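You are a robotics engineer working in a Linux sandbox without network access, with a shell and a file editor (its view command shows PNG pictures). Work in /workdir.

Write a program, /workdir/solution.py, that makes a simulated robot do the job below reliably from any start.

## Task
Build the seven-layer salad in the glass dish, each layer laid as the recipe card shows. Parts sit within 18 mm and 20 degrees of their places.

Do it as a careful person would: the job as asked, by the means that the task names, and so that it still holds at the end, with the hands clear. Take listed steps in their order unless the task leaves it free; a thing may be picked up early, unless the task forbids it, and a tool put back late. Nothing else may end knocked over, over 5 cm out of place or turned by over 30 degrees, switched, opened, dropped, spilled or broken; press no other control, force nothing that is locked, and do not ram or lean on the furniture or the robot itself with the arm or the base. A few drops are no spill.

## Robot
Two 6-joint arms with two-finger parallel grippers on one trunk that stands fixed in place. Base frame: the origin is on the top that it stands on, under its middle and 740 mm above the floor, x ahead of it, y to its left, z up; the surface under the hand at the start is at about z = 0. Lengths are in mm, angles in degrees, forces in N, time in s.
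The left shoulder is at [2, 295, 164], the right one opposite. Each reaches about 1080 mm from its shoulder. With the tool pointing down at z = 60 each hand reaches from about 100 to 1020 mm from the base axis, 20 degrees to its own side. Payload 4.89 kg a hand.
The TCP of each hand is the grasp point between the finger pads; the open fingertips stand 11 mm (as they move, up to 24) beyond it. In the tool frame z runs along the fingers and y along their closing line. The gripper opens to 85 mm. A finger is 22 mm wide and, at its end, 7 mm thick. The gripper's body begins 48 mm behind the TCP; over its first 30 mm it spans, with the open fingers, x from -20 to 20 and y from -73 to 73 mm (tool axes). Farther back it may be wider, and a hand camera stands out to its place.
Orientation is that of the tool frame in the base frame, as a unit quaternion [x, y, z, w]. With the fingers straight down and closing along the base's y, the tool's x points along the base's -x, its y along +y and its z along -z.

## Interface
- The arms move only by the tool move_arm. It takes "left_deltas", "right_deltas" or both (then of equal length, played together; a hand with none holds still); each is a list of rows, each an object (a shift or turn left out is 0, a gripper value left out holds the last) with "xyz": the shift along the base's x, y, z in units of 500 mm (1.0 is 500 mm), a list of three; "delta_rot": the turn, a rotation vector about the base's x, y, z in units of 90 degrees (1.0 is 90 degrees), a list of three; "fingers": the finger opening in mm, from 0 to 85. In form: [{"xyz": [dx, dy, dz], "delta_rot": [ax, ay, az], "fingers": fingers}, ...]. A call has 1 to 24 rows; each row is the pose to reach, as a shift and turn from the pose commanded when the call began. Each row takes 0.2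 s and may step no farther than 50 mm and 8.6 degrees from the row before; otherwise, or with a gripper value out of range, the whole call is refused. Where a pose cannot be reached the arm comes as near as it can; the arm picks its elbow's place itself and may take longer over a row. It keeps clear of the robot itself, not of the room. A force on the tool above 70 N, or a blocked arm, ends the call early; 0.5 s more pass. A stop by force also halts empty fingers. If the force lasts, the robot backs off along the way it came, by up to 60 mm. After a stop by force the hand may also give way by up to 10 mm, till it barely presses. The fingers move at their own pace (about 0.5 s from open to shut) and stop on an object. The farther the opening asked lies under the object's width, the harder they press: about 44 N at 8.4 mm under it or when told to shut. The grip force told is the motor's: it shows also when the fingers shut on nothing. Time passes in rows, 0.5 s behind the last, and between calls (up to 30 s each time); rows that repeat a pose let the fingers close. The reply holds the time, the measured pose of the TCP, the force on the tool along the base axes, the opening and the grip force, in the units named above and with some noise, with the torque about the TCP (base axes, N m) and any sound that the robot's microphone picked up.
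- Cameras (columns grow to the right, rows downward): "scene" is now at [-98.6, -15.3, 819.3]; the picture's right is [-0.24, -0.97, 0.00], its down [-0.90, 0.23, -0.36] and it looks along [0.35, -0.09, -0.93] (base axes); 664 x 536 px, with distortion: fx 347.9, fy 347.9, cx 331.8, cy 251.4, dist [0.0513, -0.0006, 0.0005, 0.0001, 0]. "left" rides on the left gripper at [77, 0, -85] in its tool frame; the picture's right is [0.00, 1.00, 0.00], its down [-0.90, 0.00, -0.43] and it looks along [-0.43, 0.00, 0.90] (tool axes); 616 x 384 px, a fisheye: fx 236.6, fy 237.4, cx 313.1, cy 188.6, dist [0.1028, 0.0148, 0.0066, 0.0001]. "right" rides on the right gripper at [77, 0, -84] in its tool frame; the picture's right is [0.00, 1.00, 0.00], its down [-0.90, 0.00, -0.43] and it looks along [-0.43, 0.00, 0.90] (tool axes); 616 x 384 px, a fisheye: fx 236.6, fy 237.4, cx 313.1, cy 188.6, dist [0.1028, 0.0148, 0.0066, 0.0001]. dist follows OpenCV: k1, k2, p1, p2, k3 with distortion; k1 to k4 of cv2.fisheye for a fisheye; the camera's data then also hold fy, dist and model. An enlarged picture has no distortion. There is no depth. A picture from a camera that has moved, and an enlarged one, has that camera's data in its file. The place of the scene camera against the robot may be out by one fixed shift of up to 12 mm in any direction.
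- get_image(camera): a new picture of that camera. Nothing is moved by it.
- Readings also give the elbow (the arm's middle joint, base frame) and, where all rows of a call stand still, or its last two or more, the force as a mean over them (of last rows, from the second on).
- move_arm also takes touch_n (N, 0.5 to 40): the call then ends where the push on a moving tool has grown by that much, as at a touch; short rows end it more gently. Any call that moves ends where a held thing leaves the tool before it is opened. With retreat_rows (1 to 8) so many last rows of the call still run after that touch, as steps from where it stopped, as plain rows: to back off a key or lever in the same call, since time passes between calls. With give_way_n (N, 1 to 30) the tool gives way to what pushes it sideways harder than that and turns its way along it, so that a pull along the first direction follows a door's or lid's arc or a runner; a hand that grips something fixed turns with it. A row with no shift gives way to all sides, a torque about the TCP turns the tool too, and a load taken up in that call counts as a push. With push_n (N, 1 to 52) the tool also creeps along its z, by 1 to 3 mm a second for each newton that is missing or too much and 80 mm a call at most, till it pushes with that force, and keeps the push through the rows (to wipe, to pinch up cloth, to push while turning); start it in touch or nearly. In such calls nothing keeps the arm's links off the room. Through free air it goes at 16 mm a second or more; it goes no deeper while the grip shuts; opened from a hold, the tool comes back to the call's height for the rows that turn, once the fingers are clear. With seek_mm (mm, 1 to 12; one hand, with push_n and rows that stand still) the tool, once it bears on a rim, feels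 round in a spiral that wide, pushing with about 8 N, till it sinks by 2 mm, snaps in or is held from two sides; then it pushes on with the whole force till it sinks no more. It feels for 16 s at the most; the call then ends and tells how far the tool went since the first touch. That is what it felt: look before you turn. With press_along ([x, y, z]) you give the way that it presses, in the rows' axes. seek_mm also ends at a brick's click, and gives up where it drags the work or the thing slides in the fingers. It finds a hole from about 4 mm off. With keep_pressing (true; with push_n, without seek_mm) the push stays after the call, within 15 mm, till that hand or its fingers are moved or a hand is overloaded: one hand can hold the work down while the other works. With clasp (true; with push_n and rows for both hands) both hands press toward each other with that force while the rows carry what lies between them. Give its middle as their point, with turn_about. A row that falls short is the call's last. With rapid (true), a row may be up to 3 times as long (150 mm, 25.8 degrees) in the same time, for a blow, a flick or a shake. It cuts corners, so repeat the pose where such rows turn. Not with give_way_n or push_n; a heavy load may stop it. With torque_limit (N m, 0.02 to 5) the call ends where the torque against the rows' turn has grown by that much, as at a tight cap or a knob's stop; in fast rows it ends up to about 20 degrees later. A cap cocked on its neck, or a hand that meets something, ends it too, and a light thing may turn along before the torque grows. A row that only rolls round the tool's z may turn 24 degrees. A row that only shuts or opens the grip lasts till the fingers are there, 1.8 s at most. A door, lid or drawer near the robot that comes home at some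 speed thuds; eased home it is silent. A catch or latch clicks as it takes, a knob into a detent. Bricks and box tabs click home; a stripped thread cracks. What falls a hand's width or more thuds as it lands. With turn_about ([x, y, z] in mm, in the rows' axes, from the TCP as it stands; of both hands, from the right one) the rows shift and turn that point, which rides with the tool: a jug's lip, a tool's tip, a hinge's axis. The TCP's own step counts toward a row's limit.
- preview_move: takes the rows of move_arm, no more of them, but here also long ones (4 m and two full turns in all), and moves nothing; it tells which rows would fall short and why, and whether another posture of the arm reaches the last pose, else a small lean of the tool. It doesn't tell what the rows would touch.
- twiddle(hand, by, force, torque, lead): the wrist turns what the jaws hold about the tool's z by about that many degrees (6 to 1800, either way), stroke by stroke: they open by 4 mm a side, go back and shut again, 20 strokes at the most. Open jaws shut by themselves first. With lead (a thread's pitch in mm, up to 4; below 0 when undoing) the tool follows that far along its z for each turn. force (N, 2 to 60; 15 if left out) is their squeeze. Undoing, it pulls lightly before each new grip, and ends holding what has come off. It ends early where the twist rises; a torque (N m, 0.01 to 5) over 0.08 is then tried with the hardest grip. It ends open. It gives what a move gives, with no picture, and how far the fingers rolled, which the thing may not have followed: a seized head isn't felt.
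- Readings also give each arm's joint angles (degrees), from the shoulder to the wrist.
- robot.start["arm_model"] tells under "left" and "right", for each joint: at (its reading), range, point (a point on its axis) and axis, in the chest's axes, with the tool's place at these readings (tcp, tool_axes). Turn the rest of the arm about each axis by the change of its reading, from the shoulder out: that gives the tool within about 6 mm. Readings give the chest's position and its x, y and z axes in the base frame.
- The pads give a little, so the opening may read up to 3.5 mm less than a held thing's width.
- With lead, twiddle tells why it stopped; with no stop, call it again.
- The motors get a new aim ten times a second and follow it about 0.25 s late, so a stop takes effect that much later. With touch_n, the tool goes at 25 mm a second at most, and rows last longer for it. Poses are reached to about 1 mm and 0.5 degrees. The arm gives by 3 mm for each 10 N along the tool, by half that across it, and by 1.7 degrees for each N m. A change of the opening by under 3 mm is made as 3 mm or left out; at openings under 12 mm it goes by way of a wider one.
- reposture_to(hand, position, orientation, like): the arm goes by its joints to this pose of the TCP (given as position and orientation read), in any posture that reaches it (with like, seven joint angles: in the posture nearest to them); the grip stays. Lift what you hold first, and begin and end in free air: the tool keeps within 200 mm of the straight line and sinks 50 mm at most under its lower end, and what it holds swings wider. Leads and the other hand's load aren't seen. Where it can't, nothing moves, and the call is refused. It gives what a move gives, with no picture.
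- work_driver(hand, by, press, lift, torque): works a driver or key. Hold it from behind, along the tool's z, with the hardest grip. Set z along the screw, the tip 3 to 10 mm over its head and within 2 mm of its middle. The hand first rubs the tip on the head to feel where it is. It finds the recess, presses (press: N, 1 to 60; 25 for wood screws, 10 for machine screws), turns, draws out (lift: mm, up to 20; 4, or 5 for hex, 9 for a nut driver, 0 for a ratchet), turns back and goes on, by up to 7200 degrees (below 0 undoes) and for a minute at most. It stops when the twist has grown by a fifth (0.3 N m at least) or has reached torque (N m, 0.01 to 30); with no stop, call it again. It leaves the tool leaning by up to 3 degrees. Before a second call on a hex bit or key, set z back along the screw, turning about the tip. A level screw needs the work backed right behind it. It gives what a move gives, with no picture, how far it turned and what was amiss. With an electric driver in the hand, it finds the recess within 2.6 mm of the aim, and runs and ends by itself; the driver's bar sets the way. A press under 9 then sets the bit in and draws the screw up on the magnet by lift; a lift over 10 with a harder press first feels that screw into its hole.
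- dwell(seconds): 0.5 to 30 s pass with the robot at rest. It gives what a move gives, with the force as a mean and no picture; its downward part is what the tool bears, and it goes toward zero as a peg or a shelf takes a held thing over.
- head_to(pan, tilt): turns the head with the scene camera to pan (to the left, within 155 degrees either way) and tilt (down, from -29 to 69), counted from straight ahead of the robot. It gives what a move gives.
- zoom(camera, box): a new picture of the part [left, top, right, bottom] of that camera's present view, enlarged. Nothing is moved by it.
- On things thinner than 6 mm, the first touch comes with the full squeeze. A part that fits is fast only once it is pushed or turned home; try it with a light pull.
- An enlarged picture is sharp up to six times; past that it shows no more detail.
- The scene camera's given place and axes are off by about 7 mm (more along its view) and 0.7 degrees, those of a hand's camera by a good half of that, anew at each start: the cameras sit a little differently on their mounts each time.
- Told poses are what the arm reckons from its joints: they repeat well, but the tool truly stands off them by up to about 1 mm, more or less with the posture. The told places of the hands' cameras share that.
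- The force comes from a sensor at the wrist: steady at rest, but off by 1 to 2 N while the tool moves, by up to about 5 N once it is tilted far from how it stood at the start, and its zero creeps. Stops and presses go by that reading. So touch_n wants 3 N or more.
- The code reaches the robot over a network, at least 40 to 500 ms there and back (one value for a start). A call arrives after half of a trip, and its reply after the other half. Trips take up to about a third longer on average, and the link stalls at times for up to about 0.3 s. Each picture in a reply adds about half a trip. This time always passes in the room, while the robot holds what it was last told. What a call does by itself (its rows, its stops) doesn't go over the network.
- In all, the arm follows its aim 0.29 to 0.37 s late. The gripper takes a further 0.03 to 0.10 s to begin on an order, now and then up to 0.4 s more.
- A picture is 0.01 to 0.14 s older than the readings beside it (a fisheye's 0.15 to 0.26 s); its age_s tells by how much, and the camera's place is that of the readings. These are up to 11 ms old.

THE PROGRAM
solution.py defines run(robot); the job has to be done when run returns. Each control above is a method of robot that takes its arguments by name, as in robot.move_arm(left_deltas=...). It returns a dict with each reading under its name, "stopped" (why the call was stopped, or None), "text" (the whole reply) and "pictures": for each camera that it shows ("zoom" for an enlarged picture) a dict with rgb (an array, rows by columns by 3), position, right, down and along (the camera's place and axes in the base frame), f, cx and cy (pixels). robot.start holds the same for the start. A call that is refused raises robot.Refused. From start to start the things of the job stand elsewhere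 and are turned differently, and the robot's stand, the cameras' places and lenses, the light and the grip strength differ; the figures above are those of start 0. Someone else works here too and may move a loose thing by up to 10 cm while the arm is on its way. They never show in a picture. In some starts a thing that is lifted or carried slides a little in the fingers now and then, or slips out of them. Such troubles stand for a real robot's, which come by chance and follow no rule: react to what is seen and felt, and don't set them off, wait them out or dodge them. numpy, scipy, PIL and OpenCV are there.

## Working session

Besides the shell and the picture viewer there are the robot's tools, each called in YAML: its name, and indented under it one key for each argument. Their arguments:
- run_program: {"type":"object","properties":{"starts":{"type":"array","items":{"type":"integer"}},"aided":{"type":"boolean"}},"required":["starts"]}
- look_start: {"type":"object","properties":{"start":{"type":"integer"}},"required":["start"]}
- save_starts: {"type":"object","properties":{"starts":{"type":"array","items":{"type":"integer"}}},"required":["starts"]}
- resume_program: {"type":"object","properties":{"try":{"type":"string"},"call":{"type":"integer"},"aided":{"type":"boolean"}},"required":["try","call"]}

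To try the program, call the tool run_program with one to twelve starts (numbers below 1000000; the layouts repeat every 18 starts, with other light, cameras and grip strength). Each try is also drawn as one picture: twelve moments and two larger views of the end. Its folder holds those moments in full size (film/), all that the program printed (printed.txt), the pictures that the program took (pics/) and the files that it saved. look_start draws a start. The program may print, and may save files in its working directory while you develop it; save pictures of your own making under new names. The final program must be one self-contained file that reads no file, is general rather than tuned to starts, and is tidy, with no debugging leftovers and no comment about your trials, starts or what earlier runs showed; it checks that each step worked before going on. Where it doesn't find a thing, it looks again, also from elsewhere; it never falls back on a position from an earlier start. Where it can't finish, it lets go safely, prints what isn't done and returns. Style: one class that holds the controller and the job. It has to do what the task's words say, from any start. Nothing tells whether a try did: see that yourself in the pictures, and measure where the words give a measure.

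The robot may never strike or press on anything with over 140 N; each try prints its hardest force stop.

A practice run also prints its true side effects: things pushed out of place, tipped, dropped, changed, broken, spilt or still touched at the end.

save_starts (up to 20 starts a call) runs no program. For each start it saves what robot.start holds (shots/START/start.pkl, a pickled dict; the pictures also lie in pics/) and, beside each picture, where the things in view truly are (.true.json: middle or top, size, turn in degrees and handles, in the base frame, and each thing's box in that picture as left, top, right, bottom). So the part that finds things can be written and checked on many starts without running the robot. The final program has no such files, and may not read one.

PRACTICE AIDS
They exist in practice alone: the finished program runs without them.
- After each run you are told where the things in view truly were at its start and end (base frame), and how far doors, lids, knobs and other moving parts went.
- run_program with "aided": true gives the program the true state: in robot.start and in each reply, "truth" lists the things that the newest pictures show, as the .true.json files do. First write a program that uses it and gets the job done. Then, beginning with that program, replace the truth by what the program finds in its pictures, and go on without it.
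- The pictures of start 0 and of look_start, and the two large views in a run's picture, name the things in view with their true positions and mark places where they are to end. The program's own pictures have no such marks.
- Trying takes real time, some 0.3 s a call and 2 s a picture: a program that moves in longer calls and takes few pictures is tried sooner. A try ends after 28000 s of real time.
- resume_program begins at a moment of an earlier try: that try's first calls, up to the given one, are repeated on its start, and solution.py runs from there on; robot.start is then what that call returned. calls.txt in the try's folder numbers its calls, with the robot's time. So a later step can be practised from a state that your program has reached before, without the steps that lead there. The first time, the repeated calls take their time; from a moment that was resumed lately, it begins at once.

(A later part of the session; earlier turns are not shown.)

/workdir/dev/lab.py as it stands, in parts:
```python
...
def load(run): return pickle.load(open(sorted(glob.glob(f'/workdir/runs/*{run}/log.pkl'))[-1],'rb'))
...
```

```bash
cd /workdir; sed -n 420,810p src/30_job.py
```

```text
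    def grips(self, piece, room, plain):
        """The ways to take a piece that leave `room` mm between the hand and the things, the best first.

        A piece in a steep grip does not go directly to the dish, nor does one that lies upside down.
        """
        kind, things = piece.kind, self.obstacles(but=piece)
        by_the_ends = kind is CAULIFLOWER or kind is PEA and len(piece.setbacks) > 3
        turns = range(0, 360, 20 if kind is ONION else 90 if by_the_ends else 180)
        shifts = [shift for shift in (0, -14, 14, -28, 28) if abs(shift) < kind.length / 4 - 2]
        variants = [(0, 0, 0, 20)] if plain else product(shifts, (0, 0.6), (0, 1.5, 3), (20, 12, 6))
        deepest, yaw, options = min(kind.height - 1.5, 9), self.pose()[3], []
        for turn, pitch, (shift, levelled, less, spare) in product(turns, (0, -12, 12, -25, 25, -38, 38), variants):
            cost = (abs(wrap(piece.pose[3] + turn - yaw)) / 90 + abs(shift) / 4 + abs(pitch) / 4
                    + 3 * levelled + 2 * less + 36 / spare + 6 * (turn % 180 > 0 and kind is not ONION))
            options.append((cost, turn, shift, pitch, levelled, deepest - less, spare))
        for _, turn, shift, pitch, levelled, depth, spare in sorted(options):
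            width = np.ptp(kind.outline @ [-np.sin(np.radians(turn)), np.cos(np.radians(turn))])
            opening, slope = min(width + spare, 85), compose(piece.pose, at(yaw=turn))[5]
            if levelled and abs(slope) < 6:
                continue
            pose = compose(piece.pose, at(shift, 0, kind.height / 2 - depth, turn, pitch, -levelled * slope),
                           at(x=-np.clip(pitch / 2.5, -11, 11), z=finger_reach(width - 3)))
            sweep = [(0, width - 3), (0, (width + opening) / 2), (0, opening), (12, opening), (45, opening)]
            swept = (carry(frame(pose), hand_points(span) + (0, 0, back)) for back, span in sweep)
            if may_reach(self.hand, pose) and all(clearance(points, things, room) > 0.9 for points in swept):
                hold = compose(inverse(pose), piece.pose, at(yaw=turn if kind is ONION else 0))
                lifted = lift_from(self.hand, pose, shell(kind, hold))
                if lifted is not None:
                    yield Record(piece=piece, kind=kind, pose=hold, taken=pose, lifted=lifted, posture=(turn, pitch),
                                 width=width, opening=opening, direct=abs(pitch) < 30 and not piece.upturned)

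    def placings(self, grip, slot):
        """The hand's poses that let the gripped piece down on its slot, the least drop and turn first."""
        options, things, points = [], self.obstacles(but=grip.piece), hand_points(grip.width + 5)
        period = 180 if grip.kind is PEA and len(grip.piece.setbacks) > 2 else grip.kind.period
        for turn in range(0, 360, period or 90):
            pose = compose(self.dish.pose, slot + at(yaw=turn), inverse(grip.pose))
            drop = 32
            while drop > 1 and clearance(carry(frame(pose + at(z=drop - 2)), points), things) > 1:
                drop -= 1
            if drop < 32 and may_reach(self.hand, pose):
                swing = abs(unwound(self.hand, pose)[3] - self.pose()[3])
                options.append((drop + swing / 40, turn, pose + at(z=drop)))
        return [pose for _, _, pose in sorted(options)]

    def over_dish(self, pose):
        """The pose from which the hand goes straight down, high enough for a piece that hangs askew."""
        return pose + at(z=max(60, 150 - pose[2]))

    def plan(self, piece, slot, room, plain=False):
        """A grip with which the hand can both take the piece and lay it, with the way to above it; or None."""
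        refused = set()
        for grip in self.grips(piece, room, plain):
            if grip.posture not in refused:
                hover, lifted = compose(grip.taken, at(z=45)), grip.lifted
                for placing in self.placings(grip, slot) if grip.direct else [self.way_back()[0]]:
                    over = self.over_dish(placing)
                    grip.way = self.route(hover, grip.taken, lifted, *detour(self.hand, lifted, over), over, placing)
                    if grip.way:
                        return grip
                refused.add(grip.posture)
                if len(refused) > 11:
                    break
        return None

    def slide_goals(self, piece, slot):
        """Where to slide a piece that the fingers cannot get round: onto its slot, or out into the open."""
        kind, things, place = piece.kind, self.obstacles(but=piece), compose(self.dish.pose, slot)
        if self.in_dish(piece) and abs(piece.pose[2] - place[2]) < 5:
            yield at(*place[:2], piece.pose[2], piece.pose[3] - np.clip(turn_off(kind, piece.pose, place), -50, 50))
            return
        body = shell(kind, piece.pose) + (0, 0, 2)
        needed = min(clearance(body, things), 1.5) - 0.5
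        for length, angle in product((15, 28, 45, 80, 130), np.radians(piece.pose[3] + np.arange(90, 450, 30))):
            shift = at(length * np.cos(angle), length * np.sin(angle))
            goal = dropped(kind, piece.pose + shift, things)
            on_table = (apart(goal, place) < apart(piece.pose, place)
                        or any(distance(board, goal[None, :3])[0] < 110 for board in self.boards))
            swept = np.vstack([body + share * shift[:3] for share in np.linspace(0.1, 1, 10)])
            if (on_table and -1 < piece.pose[2] - goal[2] < 7 and clearance(swept, things) > needed
                    and off_bases(swept) > min(85, off_bases(body) - 1) and self.easy_at(piece, goal, slot)):
                yield piece.pose + shift

    def easy_at(self, piece, pose, slot):
        """Whether the piece would be easy to take if it lay at that pose."""
        known, piece.pose = piece.pose, pose
        try:
            return self.plan(piece, slot, 8, plain=True) is not None
        finally:
            piece.pose = known

    def slide(self, piece, slot):
        """Slides a piece under a light push of the fingertips on its top; tells whether there was a way to."""
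        kind, things, refused = piece.kind, self.obstacles(but=piece), 0
        for goal in self.slide_goals(piece, slot):
            for pitch, share, aside, turn in product((0, 35, -35), (0.35, 0.1), (0, -6, 6), (90, 270, 0, 180)):
                opening = share * (kind.length if turn % 180 else kind.width)
                tips = compose(at(0, aside, kind.height / 2, turn, pitch),
                               at(x=-11 * np.sign(pitch), z=finger_reach(opening)))
                start, end = (unwound(self.hand, compose(at(*pose[:4]), tips)) for pose in (piece.pose, goal))
                if refused < 12 and abs(end[3] - start[3]) < 60 and all(
                        may_reach(self.hand, pose)
                        and clearance(carry(frame(pose), hand_points(opening)), things, 1) > 1
                        for pose in np.linspace(start, end, 4)):
                    way = self.route(start + at(z=45), start, end)
                    refused += way is None
                    if way:
                        self.move(*way, fingers=float(opening))
                        self.press_and_shift(start, end - start)
                        piece.pose = goal
                        return True
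        return False

    def press_and_shift(self, top, shift):
        """Goes down till the fingertips touch, shifts them under a light push and rises."""
        unloaded = self.robot.dwell(seconds=0.5)[f"{self.hand}_contact_force"][2]
        if self.move(top + at(z=10), step=5, feel=True) and self.move(top - at(z=5), step=1.5, feel=True):
            raise RuntimeError("the fingertips felt nothing to slide")
        now = self.pose()
        path = [now] * 2 + path_through([now, now + shift], max(3, apart(shift, at()) / 18), 3) + [now + shift] * 2
        push = {"push_n": max(1.0, 3.5 + unloaded), "press_along": [0, 0, -1]}
        self.readings.update(self.robot.move_arm(**self.rows(path), **push))
        self.move(self.pose() + at(z=40), step=10)

    def take(self, grip):
        piece = grip.piece
        self.move(*grip.way, fingers=float(grip.opening))
        view = self.masked(self.look(), piece)
        seen = fit(piece.kind, piece.pose, [view], piece.kind.slack * [1, 1, 0, 1, 0, 0])
        if support(piece.kind, seen, view) < SEEN or apart(seen, piece.pose) > 5:
            raise RuntimeError(f"the {piece.kind.name} is no longer where it was seen")
        near = compose(grip.taken, at(z=12))
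        if not (self.move(near, step=5, feel=True) and self.move(grip.taken, step=2.5, feel=True)):
            if np.linalg.norm((self.pose() - grip.taken)[:3]) > 3:
                raise RuntimeError(f"a finger met something beside the {piece.kind.name}")
            self.move(compose(self.pose(), at(z=2)))
        self.close_on(grip)
        self.held, self.searches = grip, 0
        self.loose = without(self.loose, piece)
        self.move(self.pose() + at(z=15), step=8)
        self.move(grip.lifted, step=30)
        if self.track_held(self.look()) < 0.36 and grip.direct and grip.kind.length > 100 and len(piece.setbacks) < 3:
            raise RuntimeError(f"the {grip.kind.name} is not held as planned")

    def close_on(self, grip):
        """Closes the fingers on a piece. Cheddar and bacon break in a firm or sudden grip, and may be dented."""
        if grip.kind is CHEDDAR or grip.kind is BACON:
            squeeze = 5.7 if grip.kind is CHEDDAR else min(4.0, 0.8 + 9 / self.stiffness)
            for aim in grip.width - squeeze - np.array([0, 1.5, 3]):
                self.set_fingers(aim + 4.8)
                self.set_fingers(aim)
                if self.holds(grip.kind):
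                    break
        else:
            aim = grip.width - 6.5
            self.set_fingers(aim)
        if not (self.holds(grip.kind) and self.opening() < grip.width + 7.5):
            self.set_fingers(grip.opening)
            raise RuntimeError(f"the fingers missed the {grip.kind.name}")
        if self.opening() > aim + 4:
            self.stiffness = self.readings[f"{self.hand}_finger_force"] / (self.opening() - aim)

    def turn_over(self):
        """Passes the held piece to the other hand, which takes it from its underside."""
        grip, giver, side = self.held, self.hand, SIDES[self.hand]
        taker, = set(SIDES) - {giver}
        given = compose(grip.pose, at(yaw=grip.posture[0]))
        taken = at(given[0] - np.copysign(34, given[0]), 0, 13 - grip.kind.height / 2 - finger_reach(grip.width - 3))
        meeting = at(400, -250 * side, 280, 30 * side, 0, -90 * side)
        poses = {giver: compose(meeting, inverse(given)), taker: compose(meeting + at(roll=180), inverse(taken))}
        backed = {hand: compose(pose, at(z=80)) for hand, pose in poses.items()}
        waiting = {giver: at(400, 150 * side, 280), taker: upright(backed[taker])}
        self.travel(waiting[giver])
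        self.hand, self.held, keeper, grip.opening = taker, None, giver, grip.width + 20
        try:
            self.move(*self.way_back()[1::-1], waiting[taker], backed[taker], fingers=grip.opening)
            self.hand = giver
            self.move(upright(backed[giver]), backed[giver], poses[giver])
            self.hand = taker
            self.move(compose(poses[taker], at(z=15)), step=20)
            self.move(poses[taker], step=2.5, feel=True)
            self.close_on(grip)
            self.hand, keeper, grip.pose, grip.piece.upturned = giver, taker, taken, False
            self.set_fingers(grip.opening)
        finally:
            for self.hand in (giver, taker) if keeper == taker else (taker, giver):
                self.move(backed[self.hand], step=20)
            for self.hand in (giver, taker):
                self.move(upright(backed[self.hand]), waiting[self.hand])
            self.hand, = set(SIDES) - {keeper}
            self.park()
            self.hand, self.held = keeper, grip
        self.check_load()

    def spare_place(self):
        """The hand's pose that puts the held piece down flat in the open, where it is easy to take again."""
        kind, things, side = self.held.kind, self.obstacles(), SIDES[self.hand]
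        spots = [at(x, y * side, 0, yaw) for x, y, yaw
                 in product(range(120, 451, 30), range(-200, 401, 30), (0, -90 * side, 90 * side, 180))]
        for spot in sorted(spots, key=lambda spot: apart(spot, (350, 300 * side)) + abs(spot[3])):
            place = dropped(kind, spot, things)
            pose = compose(place + at(z=3), inverse(self.held.pose))
            around = np.vstack([shell(kind, place, margin) for margin in (-5, 10, 25)]) + (0, 0, 2)
            if (place[2] < 14 + kind.height / 2 and np.ptp(floor_under(shell(kind, place), things)) < 1
                    and off_bases(place) > 280 and clearance(around, things) > 1 and may_reach(self.hand, pose)
                    and clearance(carry(frame(pose), hand_points(self.opening() + 10)), things) > 1
                    and self.route(pose + at(z=150), pose)):
                return pose
        raise RuntimeError(f"there is no room to put the {kind.name} down")

    def put_down(self, pose):
        self.travel(pose + at(z=150))
        self.move(pose + at(z=50), step=20)
        self.move(pose, step=4, feel=True)
        self.let_go()

    def placing_near(self, slot, known):
        """The pose to let go at, turned about as the `known` one."""
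        for pose in self.placings(self.held, slot):
            if abs(wrap(pose[3] - known[3])) < 45:
                return pose
        raise RuntimeError(f"the {self.held.kind.name} cannot be laid as it is held")

    def lay(self, slot):
        """Carries the held piece to its slot and lets it go there."""
        name, placings = self.held.kind.name, self.placings(self.held, slot)
        placing = next((pose for pose in placings if self.route(self.over_dish(pose), pose)), None)
        if placing is None:
            raise RuntimeError(f"the {name} cannot be brought to the dish")
        for _ in range(3):
            self.find_dish(placing)
            placing = self.placing_near(slot, placing)
            self.travel(self.over_dish(placing))
            if self.move(placing + at(z=10), step=5, feel=True):
                view = self.look()
                self.track_held(view)
                placing = self.placing_near(slot, placing)
                rim = fit(DISH, self.dish.pose, [view], at(1.5, 1.5, 1.5, 0.5), (3, 2))
                if (support(DISH, rim, view, 2.5) > 0.3 and apart(placing, self.pose()) < 7
                        and np.abs(wrap(placing - self.pose())[3:]).max() < 10):
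                    self.move(placing, step=2, feel=True)
                    return self.let_go()
            self.move(self.over_dish(self.pose()), step=20)
        raise RuntimeError(f"the {name} does not go down into the dish")

    def let_go(self):
        """Opens a little and rises."""
        opening = max(self.held.width, self.opening()) + 5
        self.give_up_load()
        self.set_fingers(opening)
        self.move(self.pose() + at(z=12), step=6)
        self.move(self.over_dish(self.pose()), step=25)

    def lower_and_let_go(self):
        """The last resort: goes straight down till the held piece touches something, and leaves it there."""
        self.move(self.pose() * (1, 1, 0, 1, 1, 1), step=5, feel=True)
        self.let_go()

    def count_in(self, piece, slots):
        """Counts a piece as laid if it lies flat on an open slot; tells whether it does."""
        own = compose(inverse(self.dish.pose), piece.pose)
        for slot in [] if piece.upturned else self.open_slots(slots):
            if np.linalg.norm((own - slot)[:3]) < 13 and np.hypot(turn_off(piece.kind, own, slot), tilt_of(own)) < 15:
                self.loose = without(self.loose, piece)
                piece.pose, piece.slot = at(*own[:2], slot[2], own[3]), slot
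                self.laid.append(piece)
                return True
        return False

    def review(self, piece, slots):
        """Looks into the dish for a piece that has left the fingers, and for the others of its layer."""
        if apart(piece.pose, self.dish.pose) < 170:
            view = self.find_dish(self.pose())
            layer = [other for other in self.laid if other.kind is piece.kind]
            self.laid, self.loose = without(self.laid, *layer), self.loose + layer
            for other in layer:
                other.pose = compose(self.dish.pose, other.pose)
            for other in layer:
                if self.refine(other, [view], 60):
                    self.count_in(other, slots)
            if self.in_dish(piece) and self.refine(piece, [view], 80) or self.find_in_dish(piece, view, slots):
                self.count_in(piece, slots)
        self.unchecked = None

    def find_in_dish(self, piece, view, slots):
        known, piece.pose = piece.pose, compose(self.dish.pose, at(z=slots[0][2]))
        if self.refine(piece, [view], 80) and self.in_dish(piece):
            return True
        piece.pose = known
        return False

    # ---- the order of things

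    def hand_cost(self, hand, piece):
        out = np.linalg.norm(from_base(hand, piece.pose))
        awkward = 10 * max(0, 265 - out) + 0.5 * max(0, out - 700) + 10 * max(0, out - 880)
        return (min(awkward, 400) + 5000 * (out > 1030) + 30 * (hand != self.hand)
                + 200 * piece.setbacks.count(hand) - 500 * self.in_dish(piece))

    def recover(self):
        """After a setback: brings the hand up and puts down what it holds."""
        if self.hand and self.pose()[2] < 120:
            backed = compose(self.pose(), at(z=15))
            self.move(backed, self.over_dish(backed), step=20)
        if self.held:
            self.put_down(self.spare_place())

    def add_piece(self, kind, slots):
        """Takes the handiest piece of the kind to the first open slot, or searches for one."""
        pieces = [piece for piece in self.loose if piece.kind is kind]
        if not pieces:
            self.search_for(kind)
            return
        hand, piece = min(product(SIDES, pieces), key=lambda choice: self.hand_cost(*choice))
        piece.setbacks.append(hand)
        self.use(hand)
        if hand not in self.mounts:
            self.calibrate()
        seen = self.inspect(piece)
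        if self.count_in(piece, slots):
            return
        if not seen:
            self.loose = without(self.loose, piece)
            raise RuntimeError(f"the {kind.name} is not where it was seen")
        slot = min(self.open_slots(slots),
                   key=lambda slot: self.in_dish(piece) * apart(compose(self.dish.pose, slot), piece.pose))
        grip, shifts = self.plan(piece, slot, 4), piece.setbacks.count("shifted")
        if not grip and shifts < 3 and self.slide(piece, slot):
            piece.setbacks[-1] = "shifted"
            return
        grip = grip or self.plan(piece, slot, 1.5) or self.plan(piece, slot, 0)
        if not grip and shifts >= 3 and self.slide(piece, slot):
            return
        if not grip:
            raise RuntimeError(f"the {hand} hand has no free grip on the {kind.name}")
        self.take(grip)
        if grip.direct:
            self.lay(slot)
            return
        if piece.upturned:
            self.turn_over()
        self.put_down(self.spare_place())
        piece.setbacks[-1] = "shifted"

    def open_slots(self, slots):
        return [slot for slot in slots if not any(piece.slot is slot for piece in self.laid)]

    def attempt(self, step, *arguments):
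        """Runs a step; tells whether it went through."""
        try:
            step(*arguments)
        except (RuntimeError, self.robot.Refused) as setback:
            print(f"Setback: {setback}.")
            return False
        return True

    def advance(self, kind, slots):
        """Does the next thing that a layer needs."""
        self.recover()
        if self.dish_lost:
            self.search_for(DISH)
        elif self.unchecked:
            self.review(self.unchecked, slots)
        else:
            self.add_piece(kind, slots)

    def build(self):
        if not self.attempt(self.clear_table):
            print("Not done: the whole salad, as the arms cannot move freely.")
            return
        for kind, slots in RECIPE:
            for _ in range(2 * len(slots) + 14):
                if self.open_slots(slots):
                    self.attempt(self.advance, kind, slots)
            if self.open_slots(slots):
                print(f"Not done: the {kind.name} layer and those above it.")
                break
        if not self.attempt(self.recover) and self.held:
            self.attempt(self.lower_and_let_go)
        self.attempt(self.park)


def run(robot):
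    SaladMaker(robot).build()
```

```bash
cd /workdir; diff tmp/src_030/30_job.py src/30_job.py; cat dev/mk.sh; cat dev/hook.py; cat dev/e_calls.py; cat dev/e_bac.py
```

```text
93,97c93,100
<         points = hand_points(self.opening())
<         if self.held:
<             sunk = [shell(self.held.kind, self.held.pose - at(z=sag)) for sag in (0, 25)]  # it may hang askew
<             points = np.vstack([points, *sunk])
<         needed = min(15, *(clearance(carry(frame(pose), points), things) - 2 for pose in (start, goal)))
---
>         load = [shell(self.held.kind, self.held.pose - at(z=sag)) for sag in (0, 25) if self.held]  # it may hang askew
>         points = np.vstack([hand_points(self.opening()), *load])
> 
>         def leeway(poses):
>             return np.min([(clearance(carry(frame(pose), points), things),
>                             off_shoulder(self.hand, pose, load[0]) if load else np.inf) for pose in poses], axis=0)
> 
>         needed = np.minimum((15, 40), leeway([start, goal]) - 2)
99c102
<         hub = (280, 0, 230)
---
>         by_the_hub = [np.r_[280, 0, 230, pose[3:]] for pose in (start, goal)]
101,103c104,105
<                     [over_start, np.r_[hub, start[3:]], np.r_[hub, goal[3:]], over_goal, goal]):
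<             if all(clearance(carry(frame(pose), points), things) >= needed
<                    for pose in path_through([start, *way], 20, 10)) and self.reaches(*way, *beyond):
---
>                     [over_start, *by_the_hub, over_goal, goal], [*wide_way(self.hand, start, goal), over_goal, goal]):
>             if all(leeway(path_through([start, *way], 20, 10)) >= needed) and self.reaches(*way, *beyond):
422c424
<         Not every grip goes directly to the dish: a piece swings in fingers that lean steeply.
---
>         A piece in a steep grip does not go directly to the dish, nor does one that lies upside down.
445,446c447,450
<                 yield Record(piece=piece, kind=kind, pose=hold, taken=pose, width=width, opening=opening,
<                              posture=(turn, pitch), direct=abs(pitch) < 30 and not piece.upturned)
---
>                 lifted = lift_from(self.hand, pose, shell(kind, hold))
>                 if lifted is not None:
>                     yield Record(piece=piece, kind=kind, pose=hold, taken=pose, lifted=lifted, posture=(turn, pitch),
>                                  width=width, opening=opening, direct=abs(pitch) < 30 and not piece.upturned)
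471c475
<                 hover, lifted = compose(grip.taken, at(z=45)), grip.taken + at(z=max(40, 135 - grip.taken[2]))
---
>                 hover, lifted = compose(grip.taken, at(z=45)), grip.lifted
557c561
<         self.move(grip.taken + at(z=max(40, 135 - grip.taken[2])), step=30)
---
>         self.move(grip.lifted, step=30)
562,566c566,577
<         """Closes the fingers on a piece; cheddar and bacon break in a firm grip."""
<         gentle = min(4.0, 0.8 + 9 / self.stiffness)
<         aim = grip.width - (5.7 if grip.kind is CHEDDAR else gentle if grip.kind is BACON else 6.5)
<         self.set_fingers(aim)
<         if not (self.holds(grip.kind) and abs(self.opening() - grip.width) < 7.5):
---
>         """Closes the fingers on a piece. Cheddar and bacon break in a firm or sudden grip, and may be dented."""
>         if grip.kind is CHEDDAR or grip.kind is BACON:
>             squeeze = 5.7 if grip.kind is CHEDDAR else min(4.0, 0.8 + 9 / self.stiffness)
>             for aim in grip.width - squeeze - np.array([0, 1.5, 3]):
>                 self.set_fingers(aim + 4.8)
>                 self.set_fingers(aim)
>                 if self.holds(grip.kind):
>                     break
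>         else:
>             aim = grip.width - 6.5
>             self.set_fingers(aim)
>         if not (self.holds(grip.kind) and self.opening() < grip.width + 7.5):
#!/bin/bash
cd /workdir; cat src/*.py > solution.py; [ "$1" = final ] || cat dev/hook.py >> solution.py; python3 -c "import ast;ast.parse(open('solution.py').read())" && wc -l solution.py


# ---- development harness (not part of the final program)
import pickle, time, traceback
NAMES={'lettuce':'iceberg slab','cauliflower':'cauliflower slice','onion':'onion slice','celery':'celery stick','pea pod':'pea pod','cheddar':'cheddar slice','bacon':'bacon rasher','dish':'glass dish','board':'prep board','card':'recipe card'}
np.set_printoptions(precision=1,suppress=True,linewidth=250)
class Spy:
    def __init__(s,r): s.r=r; s.start=r.start; s.Refused=r.Refused; s.calls=[]; s.truth=[]; s.t=0; s.lines=[]
    def __getattr__(s,n):
        def f(**k):
            r=getattr(s.r,n)(**k); s.t=r.get('time_s',s.t)
            if n=='move_arm' and r.get('truth'): s.watch(r)
            s.truth=r.get('truth') or []
            c={a:b for a,b in r.items() if a!='pictures'}
            c['pictures']={a:{x:(cv2.imencode('.png',y)[1] if x=='rgb' else y) for x,y in p.items()} for a,p in (r.get('pictures') or {}).items()}
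            s.calls.append((n,k,c))
            if n=='preview_move' and 'every row' not in r['text']: s.log('    preview:',r['text'][:150].replace('\n',' '))
            if n=='move_arm' and (r['stopped'] or 'reach' in r['text']): s.log('    move:',r['stopped'],[l[:140] for l in r['text'].split('\n') if 'reach' in l],{a:b for a,b in r.items() if 'contact' in a})
            if n=='move_arm' and 'sound' in r['text']: s.log('    sound:',[l for l in r['text'].split('\n') if 'sound' in l])
            return r
        return f
    def watch(s,r):
        d=s.d; h=d.hand
        if not h: return
        M=np.eye(4); M[:3,:3]=Rotation.from_quat(r[h+'_orientation']).as_matrix()@TOOL_AXES; M[:3,3]=r[h+'_position']; old=s.truth; own=None
        if d.held:
            T=[t for t in r['truth'] if t['name']==NAMES[d.held.kind.name]]
            if T:
                own=min(T,key=lambda t:np.linalg.norm(t['centre']-M[:3,3])); p=carry(np.linalg.inv(M),own['centre'])
                if s.inhand is not None and np.linalg.norm(p-s.inhand)>2.8: s.log('    SLIDE',own['name'],s.inhand,'->',p,'tilt',own['tilt'],'w',r[h+'_width'],'tcp',M[:3,3])
                s.inhand=p
        else: s.inhand=None
        for t in r['truth']:
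            O=[o for o in old if o['name']==t['name']]
            if t is own or t['name']=='prep board' or len(O)!=sum(x['name']==t['name'] for x in r['truth']): continue
            o=min(O,key=lambda o:np.linalg.norm(np.subtract(o['centre'],t['centre'])))
            if apart(o['centre'],t['centre'])>3.5 or abs(o['tilt']-t['tilt'])>12: s.log('    MOVED',t['name'],o['centre'],o['yaw'],o['tilt'],'->',t['centre'],t['yaw'],t['tilt'],'tcp',np.array(d.readings[h+'_position']),'->',M[:3,3])
    def log(s,*a): s.lines.append(f'{len(s.calls):4d} {s.t:5.0f} '+' '.join(map(str,a)))
class Dev(SaladMaker):
    def err(s,kind,pose):
        T=[t for t in s.robot.truth if t['name']==NAMES[kind.name]]
        if not T: return f'at {pose}'
        t=min(T,key=lambda t:apart(t['centre'],pose)); y=t['yaw']+(90 if kind is PEA else 0)
        return f"at {pose} ERR {pose[:3]-t['centre']} yaw {wrap(pose[3]-y,kind.period or 1e-6):.1f} tilt {tilt_of(pose):.0f}/{t['tilt']}"
    def snap(s,tag,**k):
        import copy
        s.snaps.append(dict(tag=tag,call=len(s.robot.calls),**k,state=copy.deepcopy({a:dump(b) for a,b in vars(s).items() if a not in('robot','snaps','readings')})))
    def survey(s):
        super().survey(); s.robot.log('survey',' '.join(f'{p.kind.name[:4]}{p.score*100:.0f}' for p in [s.dish,s.card,*s.boards,*s.loose] if p and hasattr(p,'score')))
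    def calibrate(s):
        super().calibrate(); s.robot.log('calib',s.hand,pose_of(s.mounts[s.hand]),'shift',s.scene_shift[:2],'white',s.whites[s.hand]*100,s.err(DISH,s.dish.pose))
    def inspect(s,p):
        s.robot.log('==',p.kind.name,s.hand,p.pose); s.snap('inspect',piece=dump(p)); r=super().inspect(p); s.robot.log('  inspect',r,'UPTURNED'*int(p.upturned),s.err(p.kind,p.pose)); return r
    def plan(s,p,slot,room,plain=False):
        if plain: return super().plan(p,slot,room,plain)
        if room==4: s.snap('plan',piece=dump(p),slot=slot)
        t=time.process_time(); g=super().plan(p,slot,room); s.robot.log(f'  plan{room}',*((g.taken,'hold',g.pose,f'open {g.opening:.0f}') if g else ['none']),f'{time.process_time()-t:.1f}s'); return g
    def slide(s,p,slot):
        a=p.pose.copy(); r=super().slide(p,slot); s.robot.log('  SHOVE',r,p.kind.name,a[:4],'by',(p.pose-a)[:4],s.err(p.kind,p.pose).split(']',1)[1]); return r
    def set_fingers(s,o):
        super().set_fingers(o); s.robot.log(f'  fingers {o:.1f}->',s.opening(),s.readings[s.hand+'_finger_force'],s.readings[s.hand+'_contact_force'],'z',s.pose()[2])
    def track_held(s,v):
        s.snap('held'); own=copied(v); r=super().track_held(v); w=compose(s.pose(),s.held.pose)
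        s.robot.log('  held',s.held.pose,f'sup {support(s.held.kind,w,own):.2f} w {s.opening()} f {s.readings[s.hand+"_finger_force"]}',s.err(s.held.kind,w).split(']',1)[1],f'm {r:.2f}'); return r
    def turn_over(s): s.robot.log('  TURN OVER'); s.snap('turn'); super().turn_over()
    def put_down(s,p): s.robot.log('  PUT DOWN',p); super().put_down(p)
    def track_dish(s,v):
        s.snap('dish'); r=super().track_dish(v); s.robot.log('  dish',r,f'sup {support(DISH,s.dish.pose,v):.2f}',s.err(DISH,s.dish.pose)); return r
    def count_in(s,p,slots):
        w=p.pose.copy(); r=super().count_in(p,slots)
        s.robot.log('  laid' if r else '  not in place',compose(inverse(s.dish.pose),w)[[0,1,3]],s.err(p.kind,w).split(']',1)[1]) if r or s.in_dish(p) else 0
        return r
    def review(s,p,slots):
        s.snap('review'); super().review(p,slots)
        for p in s.loose:
            if s.in_dish(p): s.robot.log('  STRAY',s.err(p.kind,p.pose))
    def sweep(s,k): s.robot.log('SWEEP',k.name); super().sweep(k)
    def let_go(s): s.snap('letgo'); super().let_go()
    def attempt(s,step,*a):
        def f():
            try: step(*a)
            except Exception as e: s.robot.log('  SETBACK',repr(e)[:170]); raise
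        return super().attempt(f)
def dump(o):
    if isinstance(o,list): return [dump(x) for x in o]
    if isinstance(o,Record): return {'_kind':o.name} if hasattr(o,'outline') else {'_rec':{a:dump(b) for a,b in vars(o).items()}}
    return o
def run(robot):
    spy=Spy(robot); d=spy.d=Dev(spy); spy.inhand=None; d.snaps=[]
    try: d.build()
    except Exception: spy.log(traceback.format_exc()); print(traceback.format_exc()[-900:])
    finally:
        pickle.dump(dict(calls=spy.calls,snaps=d.snaps,start={k:v for k,v in robot.start.items() if k!='pictures'}),open('log.pkl','wb')); open('trace.txt','w').write('\n'.join(spy.lines)+'\n')
from lab import *
log=load(sys.argv[1]); a,b=map(int,sys.argv[2:4]); name=sys.argv[4]
for i,(n,k,c) in enumerate(log['calls'],1):
    if a<=i<=b and n in('move_arm','dwell'):
        h=([x[:-7] for x in k if x.endswith('_deltas')] or [h])[0]
        T=[(t['centre'],t['tilt'],t.get('size')) for t in c.get('truth') or [] if name in t['name']]
        rows=k.get(h+'_deltas',[{}])
        print(i,n[:4],h,len(rows),rows[0].get('fingers',''),np.array(c[h+'_position']),'w',c[h+'_width'],'f',c[h+'_finger_force'],c[h+'_contact_force'],(c['stopped'] or '')[:60],sorted(T,key=lambda t:apart(t[0],c[h+'_position']))[:1])
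from lab import *
name=sys.argv[1]; lo,hi=map(float,sys.argv[2:4])
for f in sorted(glob.glob('/workdir/runs/*/log.pkl')):
    try: log=pickle.load(open(f,'rb'))
    except Exception: continue
    if not isinstance(log,dict): continue
    out=[]; cur=None
    for i,(n,k,c) in enumerate(log['calls'],1):
        if n!='move_arm': continue
        h=[x[:-7] for x in k if x.endswith('_deltas')][0]; fi=k[h+'_deltas'][0].get('fingers')
        if fi is not None:
            cur=None
            T=[t for t in c.get('truth') or [] if name in t['name'] and np.linalg.norm(np.subtract(t['centre'],c[h+'_position']))<45]
            if T and lo<fi<hi and len(k[h+'_deltas'])==2: cur=[fi,[],[]]; out.append(cur)
        if cur: cur[1].append(c[h+'_width']); cur[2].append(c[h+'_finger_force'])
    if out: print(f.split('/')[-2].replace('start',''),' | '.join(f'{a:.1f}: w{w[0]}>{w[-1]} f{F[0]:.0f}/{max(F):.0f}' for a,w,F in out[:4]))
```

```bash
cd /workdir/dev; python3 e_bac.py cheddar 45 56 | tail -90
```

```text
011_1009 47.0: w48.1>48.1 f4/4 | 47.0: w48.8>48.8 f4/4 | 47.0: w48.3>48.3 f4/4 | 47.0: w47.6>47.6 f2/2
011_1010 47.0: w48.8>48.8 f4/4 | 47.0: w48.8>48.8 f3/3 | 47.0: w45.6>45.6 f18/18 | 47.0: w47.3>47.3 f5/5
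011_1012 47.0: w48.8>48.8 f4/4 | 47.0: w48.8>48.8 f3/3 | 47.0: w48.8>48.8 f3/3 | 47.0: w48.8>48.8 f4/4
011_1015 47.0: w48.3>48.3 f4/4 | 47.0: w48.9>48.9 f4/4 | 47.0: w48.9>48.9 f4/4 | 47.0: w48.9>48.9 f4/4
013_1011 50.3: w49.5>49.5 f3/3
013_1013 50.3: w51.1>51.1 f2/2
013_1014 50.3: w51.1>50.9 f2/2
015_1016 50.3: w49.3>49.3 f3/3
015_1017 50.3: w50.7>50.7 f1/2
015_1018 50.3: w51.3>51.3 f2/2
015_1019 50.3: w49.6>49.6 f2/3
015_1020 50.3: w49.3>49.3 f3/3
015_1022 50.3: w51.3>51.3 f2/2
018_1024 50.3: w50.8>50.8 f2/2
018_1026 50.3: w51.1>50.7 f2/2
018_1027 50.3: w50.8>50.8 f2/2
018_1028 50.3: w50.8>50.8 f2/2
018_1030 50.3: w51.1>51.1 f2/2
018_1033 50.3: w51.3>51.3 f2/2
018_1039 50.3: w51.6>51.3 f2/2
020_1029 50.3: w51.6>51.6 f2/2
020_1031 50.3: w51.2>51.2 f2/2
020_1032 50.3: w48.9>48.3 f4/4
020_1036 50.3: w51.1>50.7 f2/2
020_1037 50.3: w50.8>50.4 f2/2 | 50.3: w50.4>50.4 f1/1 | 50.3: w50.8>50.4 f2/2 | 50.3: w50.8>50.8 f2/2
020_1038 50.3: w51.3>50.8 f2/2
020_1040 50.3: w50.9>49.9 f2/2 | 50.3: w51.2>50.9 f2/2
020_1041 50.3: w49.6>49.6 f3/3
020_1043 50.3: w51.2>50.7 f2/2
024_1044 50.3: w51.2>50.7 f2/2
024_1045 50.3: w51.2>51.2 f2/2
024_1046 50.3: w50.8>50.0 f2/2 | 50.3: w51.2>51.2 f2/2
024_1047 50.3: w50.0>48.8 f3/3 | 50.3: w51.2>50.8 f2/3
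024_1048 50.3: w50.8>50.4 f3/3
024_1049 50.3: w50.9>50.9 f2/2
024_1050 50.3: w51.1>50.4 f3/3 | 50.3: w49.7>51.5 f2/3 | 50.3: w51.1>50.8 f2/2
024_1051 50.3: w49.6>49.6 f3/3
024_1052 50.3: w51.2>50.8 f2/2
024_1053 50.3: w50.8>50.8 f3/3
024_1054 50.3: w51.2>50.9 f3/3
024_1061 50.3: w50.7>50.7 f3/3
028_1055 50.3: w49.6>49.2 f3/3
028_1056 50.3: w50.8>50.8 f2/2
028_1057 50.3: w50.8>50.8 f2/3
028_1058 50.3: w50.8>50.8 f2/3
028_1059 50.3: w51.2>50.9 f2/2
028_1060 50.3: w50.0>50.0 f3/3
028_1062 50.3: w51.1>50.4 f2/2
028_1063 50.3: w50.0>50.0 f2/2
028_1064 50.3: w51.2>50.9 f2/2
028_1065 50.3: w49.8>49.8 f3/3
028_1066 50.3: w51.2>51.2 f2/2
028_1067 50.3: w51.2>50.4 f2/2 | 50.3: w51.2>51.2 f2/2
029_1048 50.3: w51.2>50.8 f2/2
031_1069 50.3: w48.3>48.3 f5/5 | 50.3: w49.0>49.0 f4/4
032_1069 55.1: w55.1>55.1 f1/1 | 50.3: w48.3>47.9 f4/4
032_1079 55.1: w55.4>55.4 f0/0 | 50.3: w51.5>51.1 f2/2
032_1080 55.1: w55.5>55.5 f1/1 | 50.3: w51.1>50.8 f2/2
032_1081 55.1: w55.5>55.5 f1/1 | 50.3: w50.3>50.0 f3/3
032_1082 55.1: w55.5>55.5 f0/0 | 50.3: w51.2>50.8 f1/1
032_1083 55.1: w55.7>55.7 f0/0 | 50.3: w51.3>51.3 f2/2
032_1084 55.1: w55.7>55.7 f1/1 | 50.3: w51.2>50.9 f0/1
032_1085 55.1: w55.6>55.6 f1/1 | 50.3: w51.1>50.8 f2/2
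032_1087 55.1: w55.0>55.0 f1/1 | 50.3: w50.9>50.9 f2/2
032_1097 55.1: w55.2>55.2 f0/0 | 50.3: w49.2>49.2 f2/3
032_1105 55.1: w55.6>55.6 f0/0 | 50.3: w51.4>51.1 f2/2
032_1115 55.1: w55.7>55.7 f1/1 | 50.3: w50.4>50.4 f2/2
```

```bash
cd /workdir/dev; grep -n "cheddar" ../runs/032_start1084/trace.txt | head -20; tail -30 ../runs/032_start1084/trace.txt | cut -c1-220
```

```text
138: 379   540 == cheddar right [ 352.7 -377.9   16.    61.8    0.    -0. ]
144: 395   560   SETBACK RuntimeError('the cheddar slipped out')
145: 397   568     MOVED cheddar slice [352.0, -377.0, 132.0] -118.0 0 -> [-378.0, -250.0, 283.0] -41.0 1 tcp [ 351.6 -377.3  150. ] -> [-377.7 -250.8  300.4]
146: 398   569     MOVED cheddar slice [-378.0, -250.0, 283.0] -41.0 1 -> [-421.0, -259.0, 282.0] -35.0 0 tcp [-377.7 -250.8  300.4] -> [-420.6 -260.   299.4]
147: 400   573 == cheddar left [ 351.8 -377.5   16.    61.8    0.     0. ]
149: 403   577   SETBACK RuntimeError('the cheddar is not where it was seen')
151: 414   599 == cheddar left [360.1 566.4  13.  -91.6  -2.8   2.6]
153: 417   602   SETBACK RuntimeError('the cheddar is not where it was seen')
154: 417   602 SWEEP cheddar
156: 428   617 == cheddar left [479.1 585.9   4.  -89.9   0.   -0. ]
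159: 437   629   SETBACK RuntimeError('the cheddar is no longer where it was seen')
160: 438   631 == cheddar left [410.3 566.5   4.   -0.1   0.   -0. ]
161: 444   637   SETBACK RuntimeError('the two views of the cheddar do not agree')
162: 444   637 == cheddar left [469.1 585.8   4.   89.5   0.   -0. ]
164: 447   640   SETBACK RuntimeError('the cheddar is not where it was seen')
166: 458   663 == cheddar left [392.3 535.8  13.   -0.6  -0.9  -1.3]
168: 461   666   SETBACK RuntimeError('the cheddar is not where it was seen')
169: 461   666 SWEEP cheddar
170: 470   678 == cheddar left [479.3 584.7   4.  -89.8   0.   -0. ]
171: 476   686   SETBACK RuntimeError('the two views of the cheddar do not agree')
 403   577   inspect False  at [ 351.8 -377.5   16.    61.8    0.     0. ] ERR [ 772.8 -118.5 -266. ] yaw -83.2 tilt 0/0
 403   577   SETBACK RuntimeError('the cheddar is not where it was seen')
 413   585 survey card91 boar99 boar92 ched54 baco85 baco83
 414   599 == cheddar left [360.1 566.4  13.  -91.6  -2.8   2.6]
 417   602   inspect False  at [360.1 566.4  13.  -91.6  -2.8   2.6] ERR [ 780.1  825.4 -269. ] yaw -56.6 tilt 4/0
 417   602   SETBACK RuntimeError('the cheddar is not where it was seen')
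 417   602 SWEEP cheddar
 418   602     preview: left hand would fall short: row 1, 2 (row 1: the arm would meet the robot's body; short by 116.0 mm and 21.0 degrees; another posture of the arm reach
 428   617 == cheddar left [479.1 585.9   4.  -89.9   0.   -0. ]
 434   626   inspect True  at [410.3 566.5   4.   -0.1   0.   -0. ] ERR [ 830.3  825.5 -278. ] yaw 34.9 tilt 0/0
 435   626   plan4 [410.3 566.5  22.   -0.1   0.    0. ] hold [  0.   0. -18.   0.   0.   0.] open 76 0.1s
 437   629   SETBACK RuntimeError('the cheddar is no longer where it was seen')
 438   631 == cheddar left [410.3 566.5   4.   -0.1   0.   -0. ]
 444   637   SETBACK RuntimeError('the two views of the cheddar do not agree')
 444   637 == cheddar left [469.1 585.8   4.   89.5   0.   -0. ]
 447   640   inspect False  at [469.1 585.8   4.   89.5   0.   -0. ] ERR [ 889.1  844.8 -278. ] yaw -55.5 tilt 0/0
 447   640   SETBACK RuntimeError('the cheddar is not where it was seen')
 457   649 survey card93 boar99 boar92 ched53 baco85 baco83
 458   663 == cheddar left [392.3 535.8  13.   -0.6  -0.9  -1.3]
 461   666   inspect False  at [392.3 535.8  13.   -0.6  -0.9  -1.3] ERR [ 812.3  794.8 -269. ] yaw 34.4 tilt 2/0
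 461   666   SETBACK RuntimeError('the cheddar is not where it was seen')
 461   666 SWEEP cheddar
 470   678 == cheddar left [479.3 584.7   4.  -89.8   0.   -0. ]
 476   686   SETBACK RuntimeError('the two views of the cheddar do not agree')
 476   686 == cheddar left [383.  567.8   4.   -0.5   0.   -0. ]
 482   693   SETBACK RuntimeError('the two views of the cheddar do not agree')
 482   693 == cheddar left [448.6 585.9   4.  -90.2   0.   -0. ]
 488   700   SETBACK RuntimeError('the two views of the cheddar do not agree')
 488   700 == cheddar left [403.6 568.2   4.   -0.7   0.   -0. ]
 494   707   SETBACK RuntimeError('the two views of the cheddar do not agree')
```

```bash
cd /workdir/dev; python3 e_calls.py 032_start1084 388 399 cheddar | cut -c1-260; echo; python3 e_calls.py 032_start1082 300 420 cheddar | grep -A14 " 55.1" | cut -c1-200 | head -30
```

```text
389 move right 8  [ 352.4 -377.5   46.4] w 76.5 f 0.1 [0.0, -0.3, 0.1]  [([352.0, -377.0, 16.0], 0, [120.0, 56.0, 8.0])]
390 move right 6  [ 351.6 -377.6   34. ] w 76.5 f 0.0 [-0.1, -0.3, 0.0]  [([352.0, -377.0, 16.0], 0, [120.0, 56.0, 8.0])]
391 move right 2 55.099999999999994 [ 351.6 -377.7   34. ] w 55.7 f 1.1 [-0.2, -0.2, -0.1]  [([352.0, -377.0, 16.0], 0, [120.0, 56.0, 8.0])]
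392 move right 2 50.3 [ 351.7 -377.7   33.7] w 51.2 f 0.5 [-0.8, -0.2, -0.7] stopped in row 2 (right hand): the held thing left the tool; [([352.0, -377.0, 16.0], 0, [120.0, 56.0, 8.0])]
393 dwel right 1  [ 351.7 -377.7   33.6] w 50.9 f 1.2 [-0.7, -0.4, -0.5]  [([352.0, -377.0, 16.0], 0, [120.0, 56.0, 8.0])]
394 move right 3  [ 351.7 -377.6   48.4] w 50.9 f 0.3 [-0.4, -0.7, -1.1]  [([352.0, -377.0, 31.0], 0, [120.0, 56.0, 8.0])]
395 dwel right 1  [ 351.7 -377.6   48.3] w 50.9 f 0.6 [-0.5, -0.7, -1.2]  [([352.0, -377.0, 31.0], 0, [120.0, 56.0, 8.0])]
396 move right 7  [ 351.6 -377.3  150. ] w 50.9 f 0.5 [-0.2, -0.7, -1.1]  [([352.0, -377.0, 132.0], 0, [120.0, 56.0, 8.0])]
398 move right 21  [-377.7 -250.8  300.4] w 50.9 f 0.6 [-0.6, -0.7, -1.1]  [([-378.0, -250.0, 283.0], 1, [120.0, 56.0, 8.0])]
399 move right 2  [-420.6 -260.   299.4] w 50.9 f 1.2 [-0.2, -0.2, -1.1]  [([-421.0, -259.0, 282.0], 0, [120.0, 56.0, 8.0])]
```

```bash
cd /workdir/dev; cat > e_noise.py <<'EOF'
from lab import *
# grip force noise when fingers are open and empty; and by hand-holding of cheddar
import collections
F=[];W=[]
for f in sorted(glob.glob('/workdir/runs/03[12]*/log.pkl')+glob.glob('/workdir/runs/028*/log.pkl')):
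    log=pickle.load(open(f,'rb'))
    e=[]
    for n,k,c in log['calls']:
        if n in('move_arm','dwell'):
            for h in('left','right'):
                if c[h+'_width']>80: e.append(c[h+'_finger_force'])
    F+=e
    print(f.split('/')[-2],np.round(np.percentile(e,[0,50,90,99,100]),2))
EOF
python3 e_noise.py | head -30
```

```text
028_start1055 [0.  0.1 0.1 0.2 0.2]
028_start1056 [0.  0.1 0.1 0.2 0.2]
028_start1057 [0.  0.1 0.1 0.2 0.2]
028_start1058 [0.  0.1 0.1 0.2 0.2]
028_start1059 [0.  0.1 0.1 0.3 0.3]
028_start1060 [0.  0.1 0.1 0.2 0.2]
028_start1062 [0.  0.1 0.1 0.2 0.2]
028_start1063 [0.  0.  0.1 0.2 0.2]
028_start1064 [0.  0.  0.1 0.2 0.2]
028_start1065 [0.  0.1 0.1 0.2 0.2]
028_start1066 [0.  0.1 0.1 0.2 0.2]
028_start1067 [0.  0.1 0.1 0.2 0.2]
031_start1069 [0.  0.1 0.1 0.2 0.2]
032_start1069 [0.  0.1 0.1 0.2 0.2]
032_start1079 [0.  0.  0.1 0.2 0.2]
032_start1080 [0.  0.  0.1 0.2 0.2]
032_start1081 [0.  0.  0.1 0.2 0.2]
032_start1082 [0.  0.1 0.1 0.2 0.3]
032_start1083 [0.  0.1 0.1 0.2 0.3]
032_start1084 [0.  0.1 0.1 0.2 0.2]
032_start1085 [0.  0.1 0.1 0.2 0.2]
032_start1087 [0.  0.  0.1 0.2 0.2]
032_start1097 [0.  0.1 0.1 0.2 0.2]
032_start1105 [0.  0.1 0.1 0.2 0.2]
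032_start1115 [0.  0.1 0.1 0.2 0.2]
```

```bash
cd /workdir/dev; cat > e_hold.py <<'EOF'
from lab import *
# for every stretch with fingers commanded in a range: forces while the piece is truly in the hand and after it left
name=sys.argv[1]; lo,hi=map(float,sys.argv[2:4])
for f in sorted(glob.glob('/workdir/runs/0[23]*/log.pkl')):
    try: log=pickle.load(open(f,'rb'))
    except Exception: continue
    if not isinstance(log,dict): continue
    out=[]; cur=None; h=None
    for i,(n,k,c) in enumerate(log['calls'],1):
        if n not in('move_arm','dwell'): continue
        if n=='move_arm':
            h=[x[:-7] for x in k if x.endswith('_deltas')][0]; fi=k[h+'_deltas'][0].get('fingers')
        else: fi=None
        T=[t for t in c.get('truth') or [] if name in t['name'] and np.linalg.norm(np.subtract(t['centre'],c[h+'_position']))<45]
        if fi is not None:
            cur=None
            if T and lo<fi<hi and len(k[h+'_deltas'])==2: cur=[fi,[],[],h]; out.append(cur)
        if cur and cur[3]==h: cur[1 if T else 2].append((c[h+'_finger_force'],c[h+'_width']))
    for a,I,O,_ in out:
        print(f.split('/')[-2].replace('start',''),f'{a:.1f}','in',[x[0] for x in I],I[-1][1],'OUT',O[:5] if O else '')
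EOF
python3 e_hold.py cheddar 45 53 | cut -c1-200
```

```text
020_1029 50.3 in [1.9, 1.3, 1.2, 1.5, 1.5, 1.5, 1.4] 51.6 OUT 
020_1031 50.3 in [2.2, 1.6, 1.0, 2.3, 2.0, 1.2, 1.7] 51.2 OUT 
020_1032 50.3 in [3.6, 3.4, 3.1, 3.2, 3.0, 3.7, 2.8] 48.3 OUT 
020_1036 50.3 in [1.8, 1.8, 0.9, 1.9, 1.5, 1.2, 2.3] 50.7 OUT 
020_1037 50.3 in [2.1, 1.3, 1.7] 50.8 OUT [(0.1, 50.4), (0.0, 50.4), (0.0, 50.4), (0.0, 50.4)]
020_1037 50.3 in [1.0, 0.0, 0.1] 50.4 OUT [(0.0, 50.4), (0.2, 50.4), (0.1, 50.4)]
020_1037 50.3 in [2.4, 0.1, 0.1] 50.4 OUT [(0.0, 50.4), (0.0, 50.4), (0.1, 50.4)]
020_1037 50.3 in [2.0, 1.6, 1.7, 1.5, 2.2, 1.5, 1.6] 50.8 OUT 
020_1038 50.3 in [2.2, 1.7, 1.3, 1.8, 1.7, 1.5, 1.5] 50.8 OUT 
020_1040 50.3 in [2.5, 1.7, 1.7] 50.9 OUT [(0.0, 49.9), (0.0, 49.9), (0.2, 49.9), (0.2, 49.9)]
020_1040 50.3 in [1.9, 1.7, 2.0, 2.1, 1.4, 1.6, 1.3] 50.9 OUT 
020_1041 50.3 in [3.4, 2.7, 2.6, 2.6, 2.6, 2.4, 2.5] 49.6 OUT 
020_1043 50.3 in [1.9, 2.0, 1.2, 1.5, 1.1, 1.0, 1.8] 50.7 OUT 
024_1044 50.3 in [2.0, 1.6, 1.1, 2.3, 1.6, 1.4, 1.5] 50.7 OUT 
024_1045 50.3 in [2.2, 1.5, 1.3, 1.4, 1.4, 1.0, 1.5] 51.2 OUT 
024_1046 50.3 in [2.3, 1.9, 1.7, 2.4] 50.8 OUT [(0.0, 50.0), (0.1, 50.0), (0.0, 50.0), (0.0, 50.0), (0.1, 50.0)]
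024_1046 50.3 in [1.9, 1.7, 2.0, 1.4, 1.6, 1.0, 1.5] 51.2 OUT 
024_1047 50.3 in [2.7, 2.2, 2.2] 49.6 OUT [(0.0, 48.8), (0.0, 48.8), (0.0, 48.8), (0.0, 48.8), (0.0, 48.8)]
024_1047 50.3 in [1.9, 1.8, 1.7, 2.7, 1.8, 1.4, 1.9] 50.8 OUT 
024_1048 50.3 in [2.8, 1.5, 1.9, 2.2, 1.3, 2.4, 2.2] 50.4 OUT 
024_1049 50.3 in [2.2, 2.0, 2.0, 1.7, 1.6, 1.7, 1.8] 50.9 OUT 
024_1050 50.3 in [2.8, 1.1] 50.8 OUT [(0.1, 50.4), (0.1, 50.4), (0.0, 50.4), (0.0, 50.4)]
024_1050 50.3 in [2.4, 3.0] 49.3 OUT [(0.1, 51.5), (0.1, 51.5), (0.0, 51.5), (0.1, 51.5)]
024_1050 50.3 in [2.0, 1.6, 2.2, 1.7, 1.7, 1.8, 1.8] 50.8 OUT 
024_1051 50.3 in [2.8, 2.3, 2.8, 2.8, 2.2, 2.2, 2.7] 49.6 OUT 
024_1052 50.3 in [1.7, 1.7, 1.8, 1.6, 2.0, 2.0, 1.5] 50.8 OUT 
024_1053 50.3 in [2.6, 1.9, 1.8, 2.1, 1.8, 1.8, 1.3] 50.8 OUT 
024_1054 50.3 in [2.9, 1.6, 1.7, 1.5, 1.8, 1.3, 1.8] 50.9 OUT 
024_1061 50.3 in [2.7, 1.3, 1.3, 2.2, 2.0, 2.1, 1.9] 50.7 OUT 
028_1055 50.3 in [3.2, 2.3, 2.6, 1.8, 2.6, 2.7, 2.4] 49.2 OUT 
028_1056 50.3 in [2.5, 1.3, 2.1, 1.7, 1.8, 1.9, 1.7] 50.8 OUT 
028_1057 50.3 in [1.9, 1.9, 2.6, 1.9, 1.8, 1.3, 1.9] 50.8 OUT 
028_1058 50.3 in [2.5, 1.9, 1.4, 1.6, 1.2, 2.7, 1.7] 50.8 OUT 
028_1059 50.3 in [2.0, 1.3, 1.2, 1.9, 2.0, 1.2, 1.7] 50.9 OUT 
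028_1060 50.3 in [3.0, 2.5, 2.5, 2.3, 2.2, 2.1, 2.2] 50.0 OUT 
028_1062 50.3 in [1.6, 0.9, 2.0, 1.7] 50.8 OUT [(0.1, 50.4), (0.0, 50.4), (0.0, 50.4), (0.1, 50.4), (0.0, 50.4)]
028_1063 50.3 in [1.9, 1.9, 2.3, 2.4, 2.3, 2.0, 1.8] 50.0 OUT 
028_1064 50.3 in [2.1, 1.8, 1.3, 1.7, 1.8, 1.5, 1.9] 50.9 OUT 
028_1065 50.3 in [2.7, 2.2, 2.3, 2.6, 2.6, 2.4, 2.2] 49.8 OUT 
028_1066 50.3 in [1.7, 1.8, 1.7, 1.5, 1.5, 1.7, 1.4] 51.2 OUT 
028_1067 50.3 in [1.8, 1.3, 1.1] 51.2 OUT [(0.1, 50.4), (0.1, 50.4), (0.1, 50.4), (0.1, 50.4)]
028_1067 50.3 in [1.6, 2.0, 2.0, 1.5, 1.7, 1.6, 2.1] 51.2 OUT 
029_1048 50.3 in [1.7, 1.5, 2.0, 1.8, 2.0, 1.7, 1.5] 50.8 OUT 
031_1069 50.3 in [4.6] 48.3 OUT 
031_1069 50.3 in [3.7, 2.9, 2.9, 2.3, 3.0, 3.5, 2.9] 49.0 OUT 
032_1069 50.3 in [3.9, 3.7, 2.7, 4.0, 3.5, 3.5, 3.4] 47.9 OUT 
032_1079 50.3 in [1.8, 1.2, 1.1, 1.1, 1.2, 1.5, 1.4] 51.1 OUT 
032_1080 50.3 in [2.0, 1.3, 1.5, 1.6, 2.2, 1.3, 1.6] 50.8 OUT 
032_1081 50.3 in [2.6, 2.3, 1.5, 1.9, 1.7, 2.1, 2.8] 50.0 OUT 
032_1082 50.3 in [1.4, 1.1, 0.9, 1.4, 1.1, 0.9, 1.3] 50.8 OUT 
032_1083 50.3 in [2.2, 1.4, 2.1, 1.2, 1.4, 1.2, 1.4] 51.3 OUT 
032_1084 50.3 in [0.5, 1.2, 0.3, 0.6, 0.5, 0.6, 1.2] 50.9 OUT 
032_1085 50.3 in [1.7, 1.2, 1.3, 1.1, 1.1, 1.3, 0.7, 1.6] 50.8 OUT 
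032_1087 50.3 in [1.7, 1.5, 1.7, 1.6, 1.7, 1.5, 1.9] 50.9 OUT 
032_1097 50.3 in [2.5, 2.6, 2.9, 2.5, 3.0, 3.0, 3.0] 49.2 OUT 
032_1105 50.3 in [2.3, 0.9, 1.5, 0.7, 1.3, 1.5, 1.4, 1.1] 51.1 OUT 
032_1115 50.3 in [2.4, 1.4, 1.9, 2.2, 2.1, 1.8, 1.3] 50.4 OUT 
```

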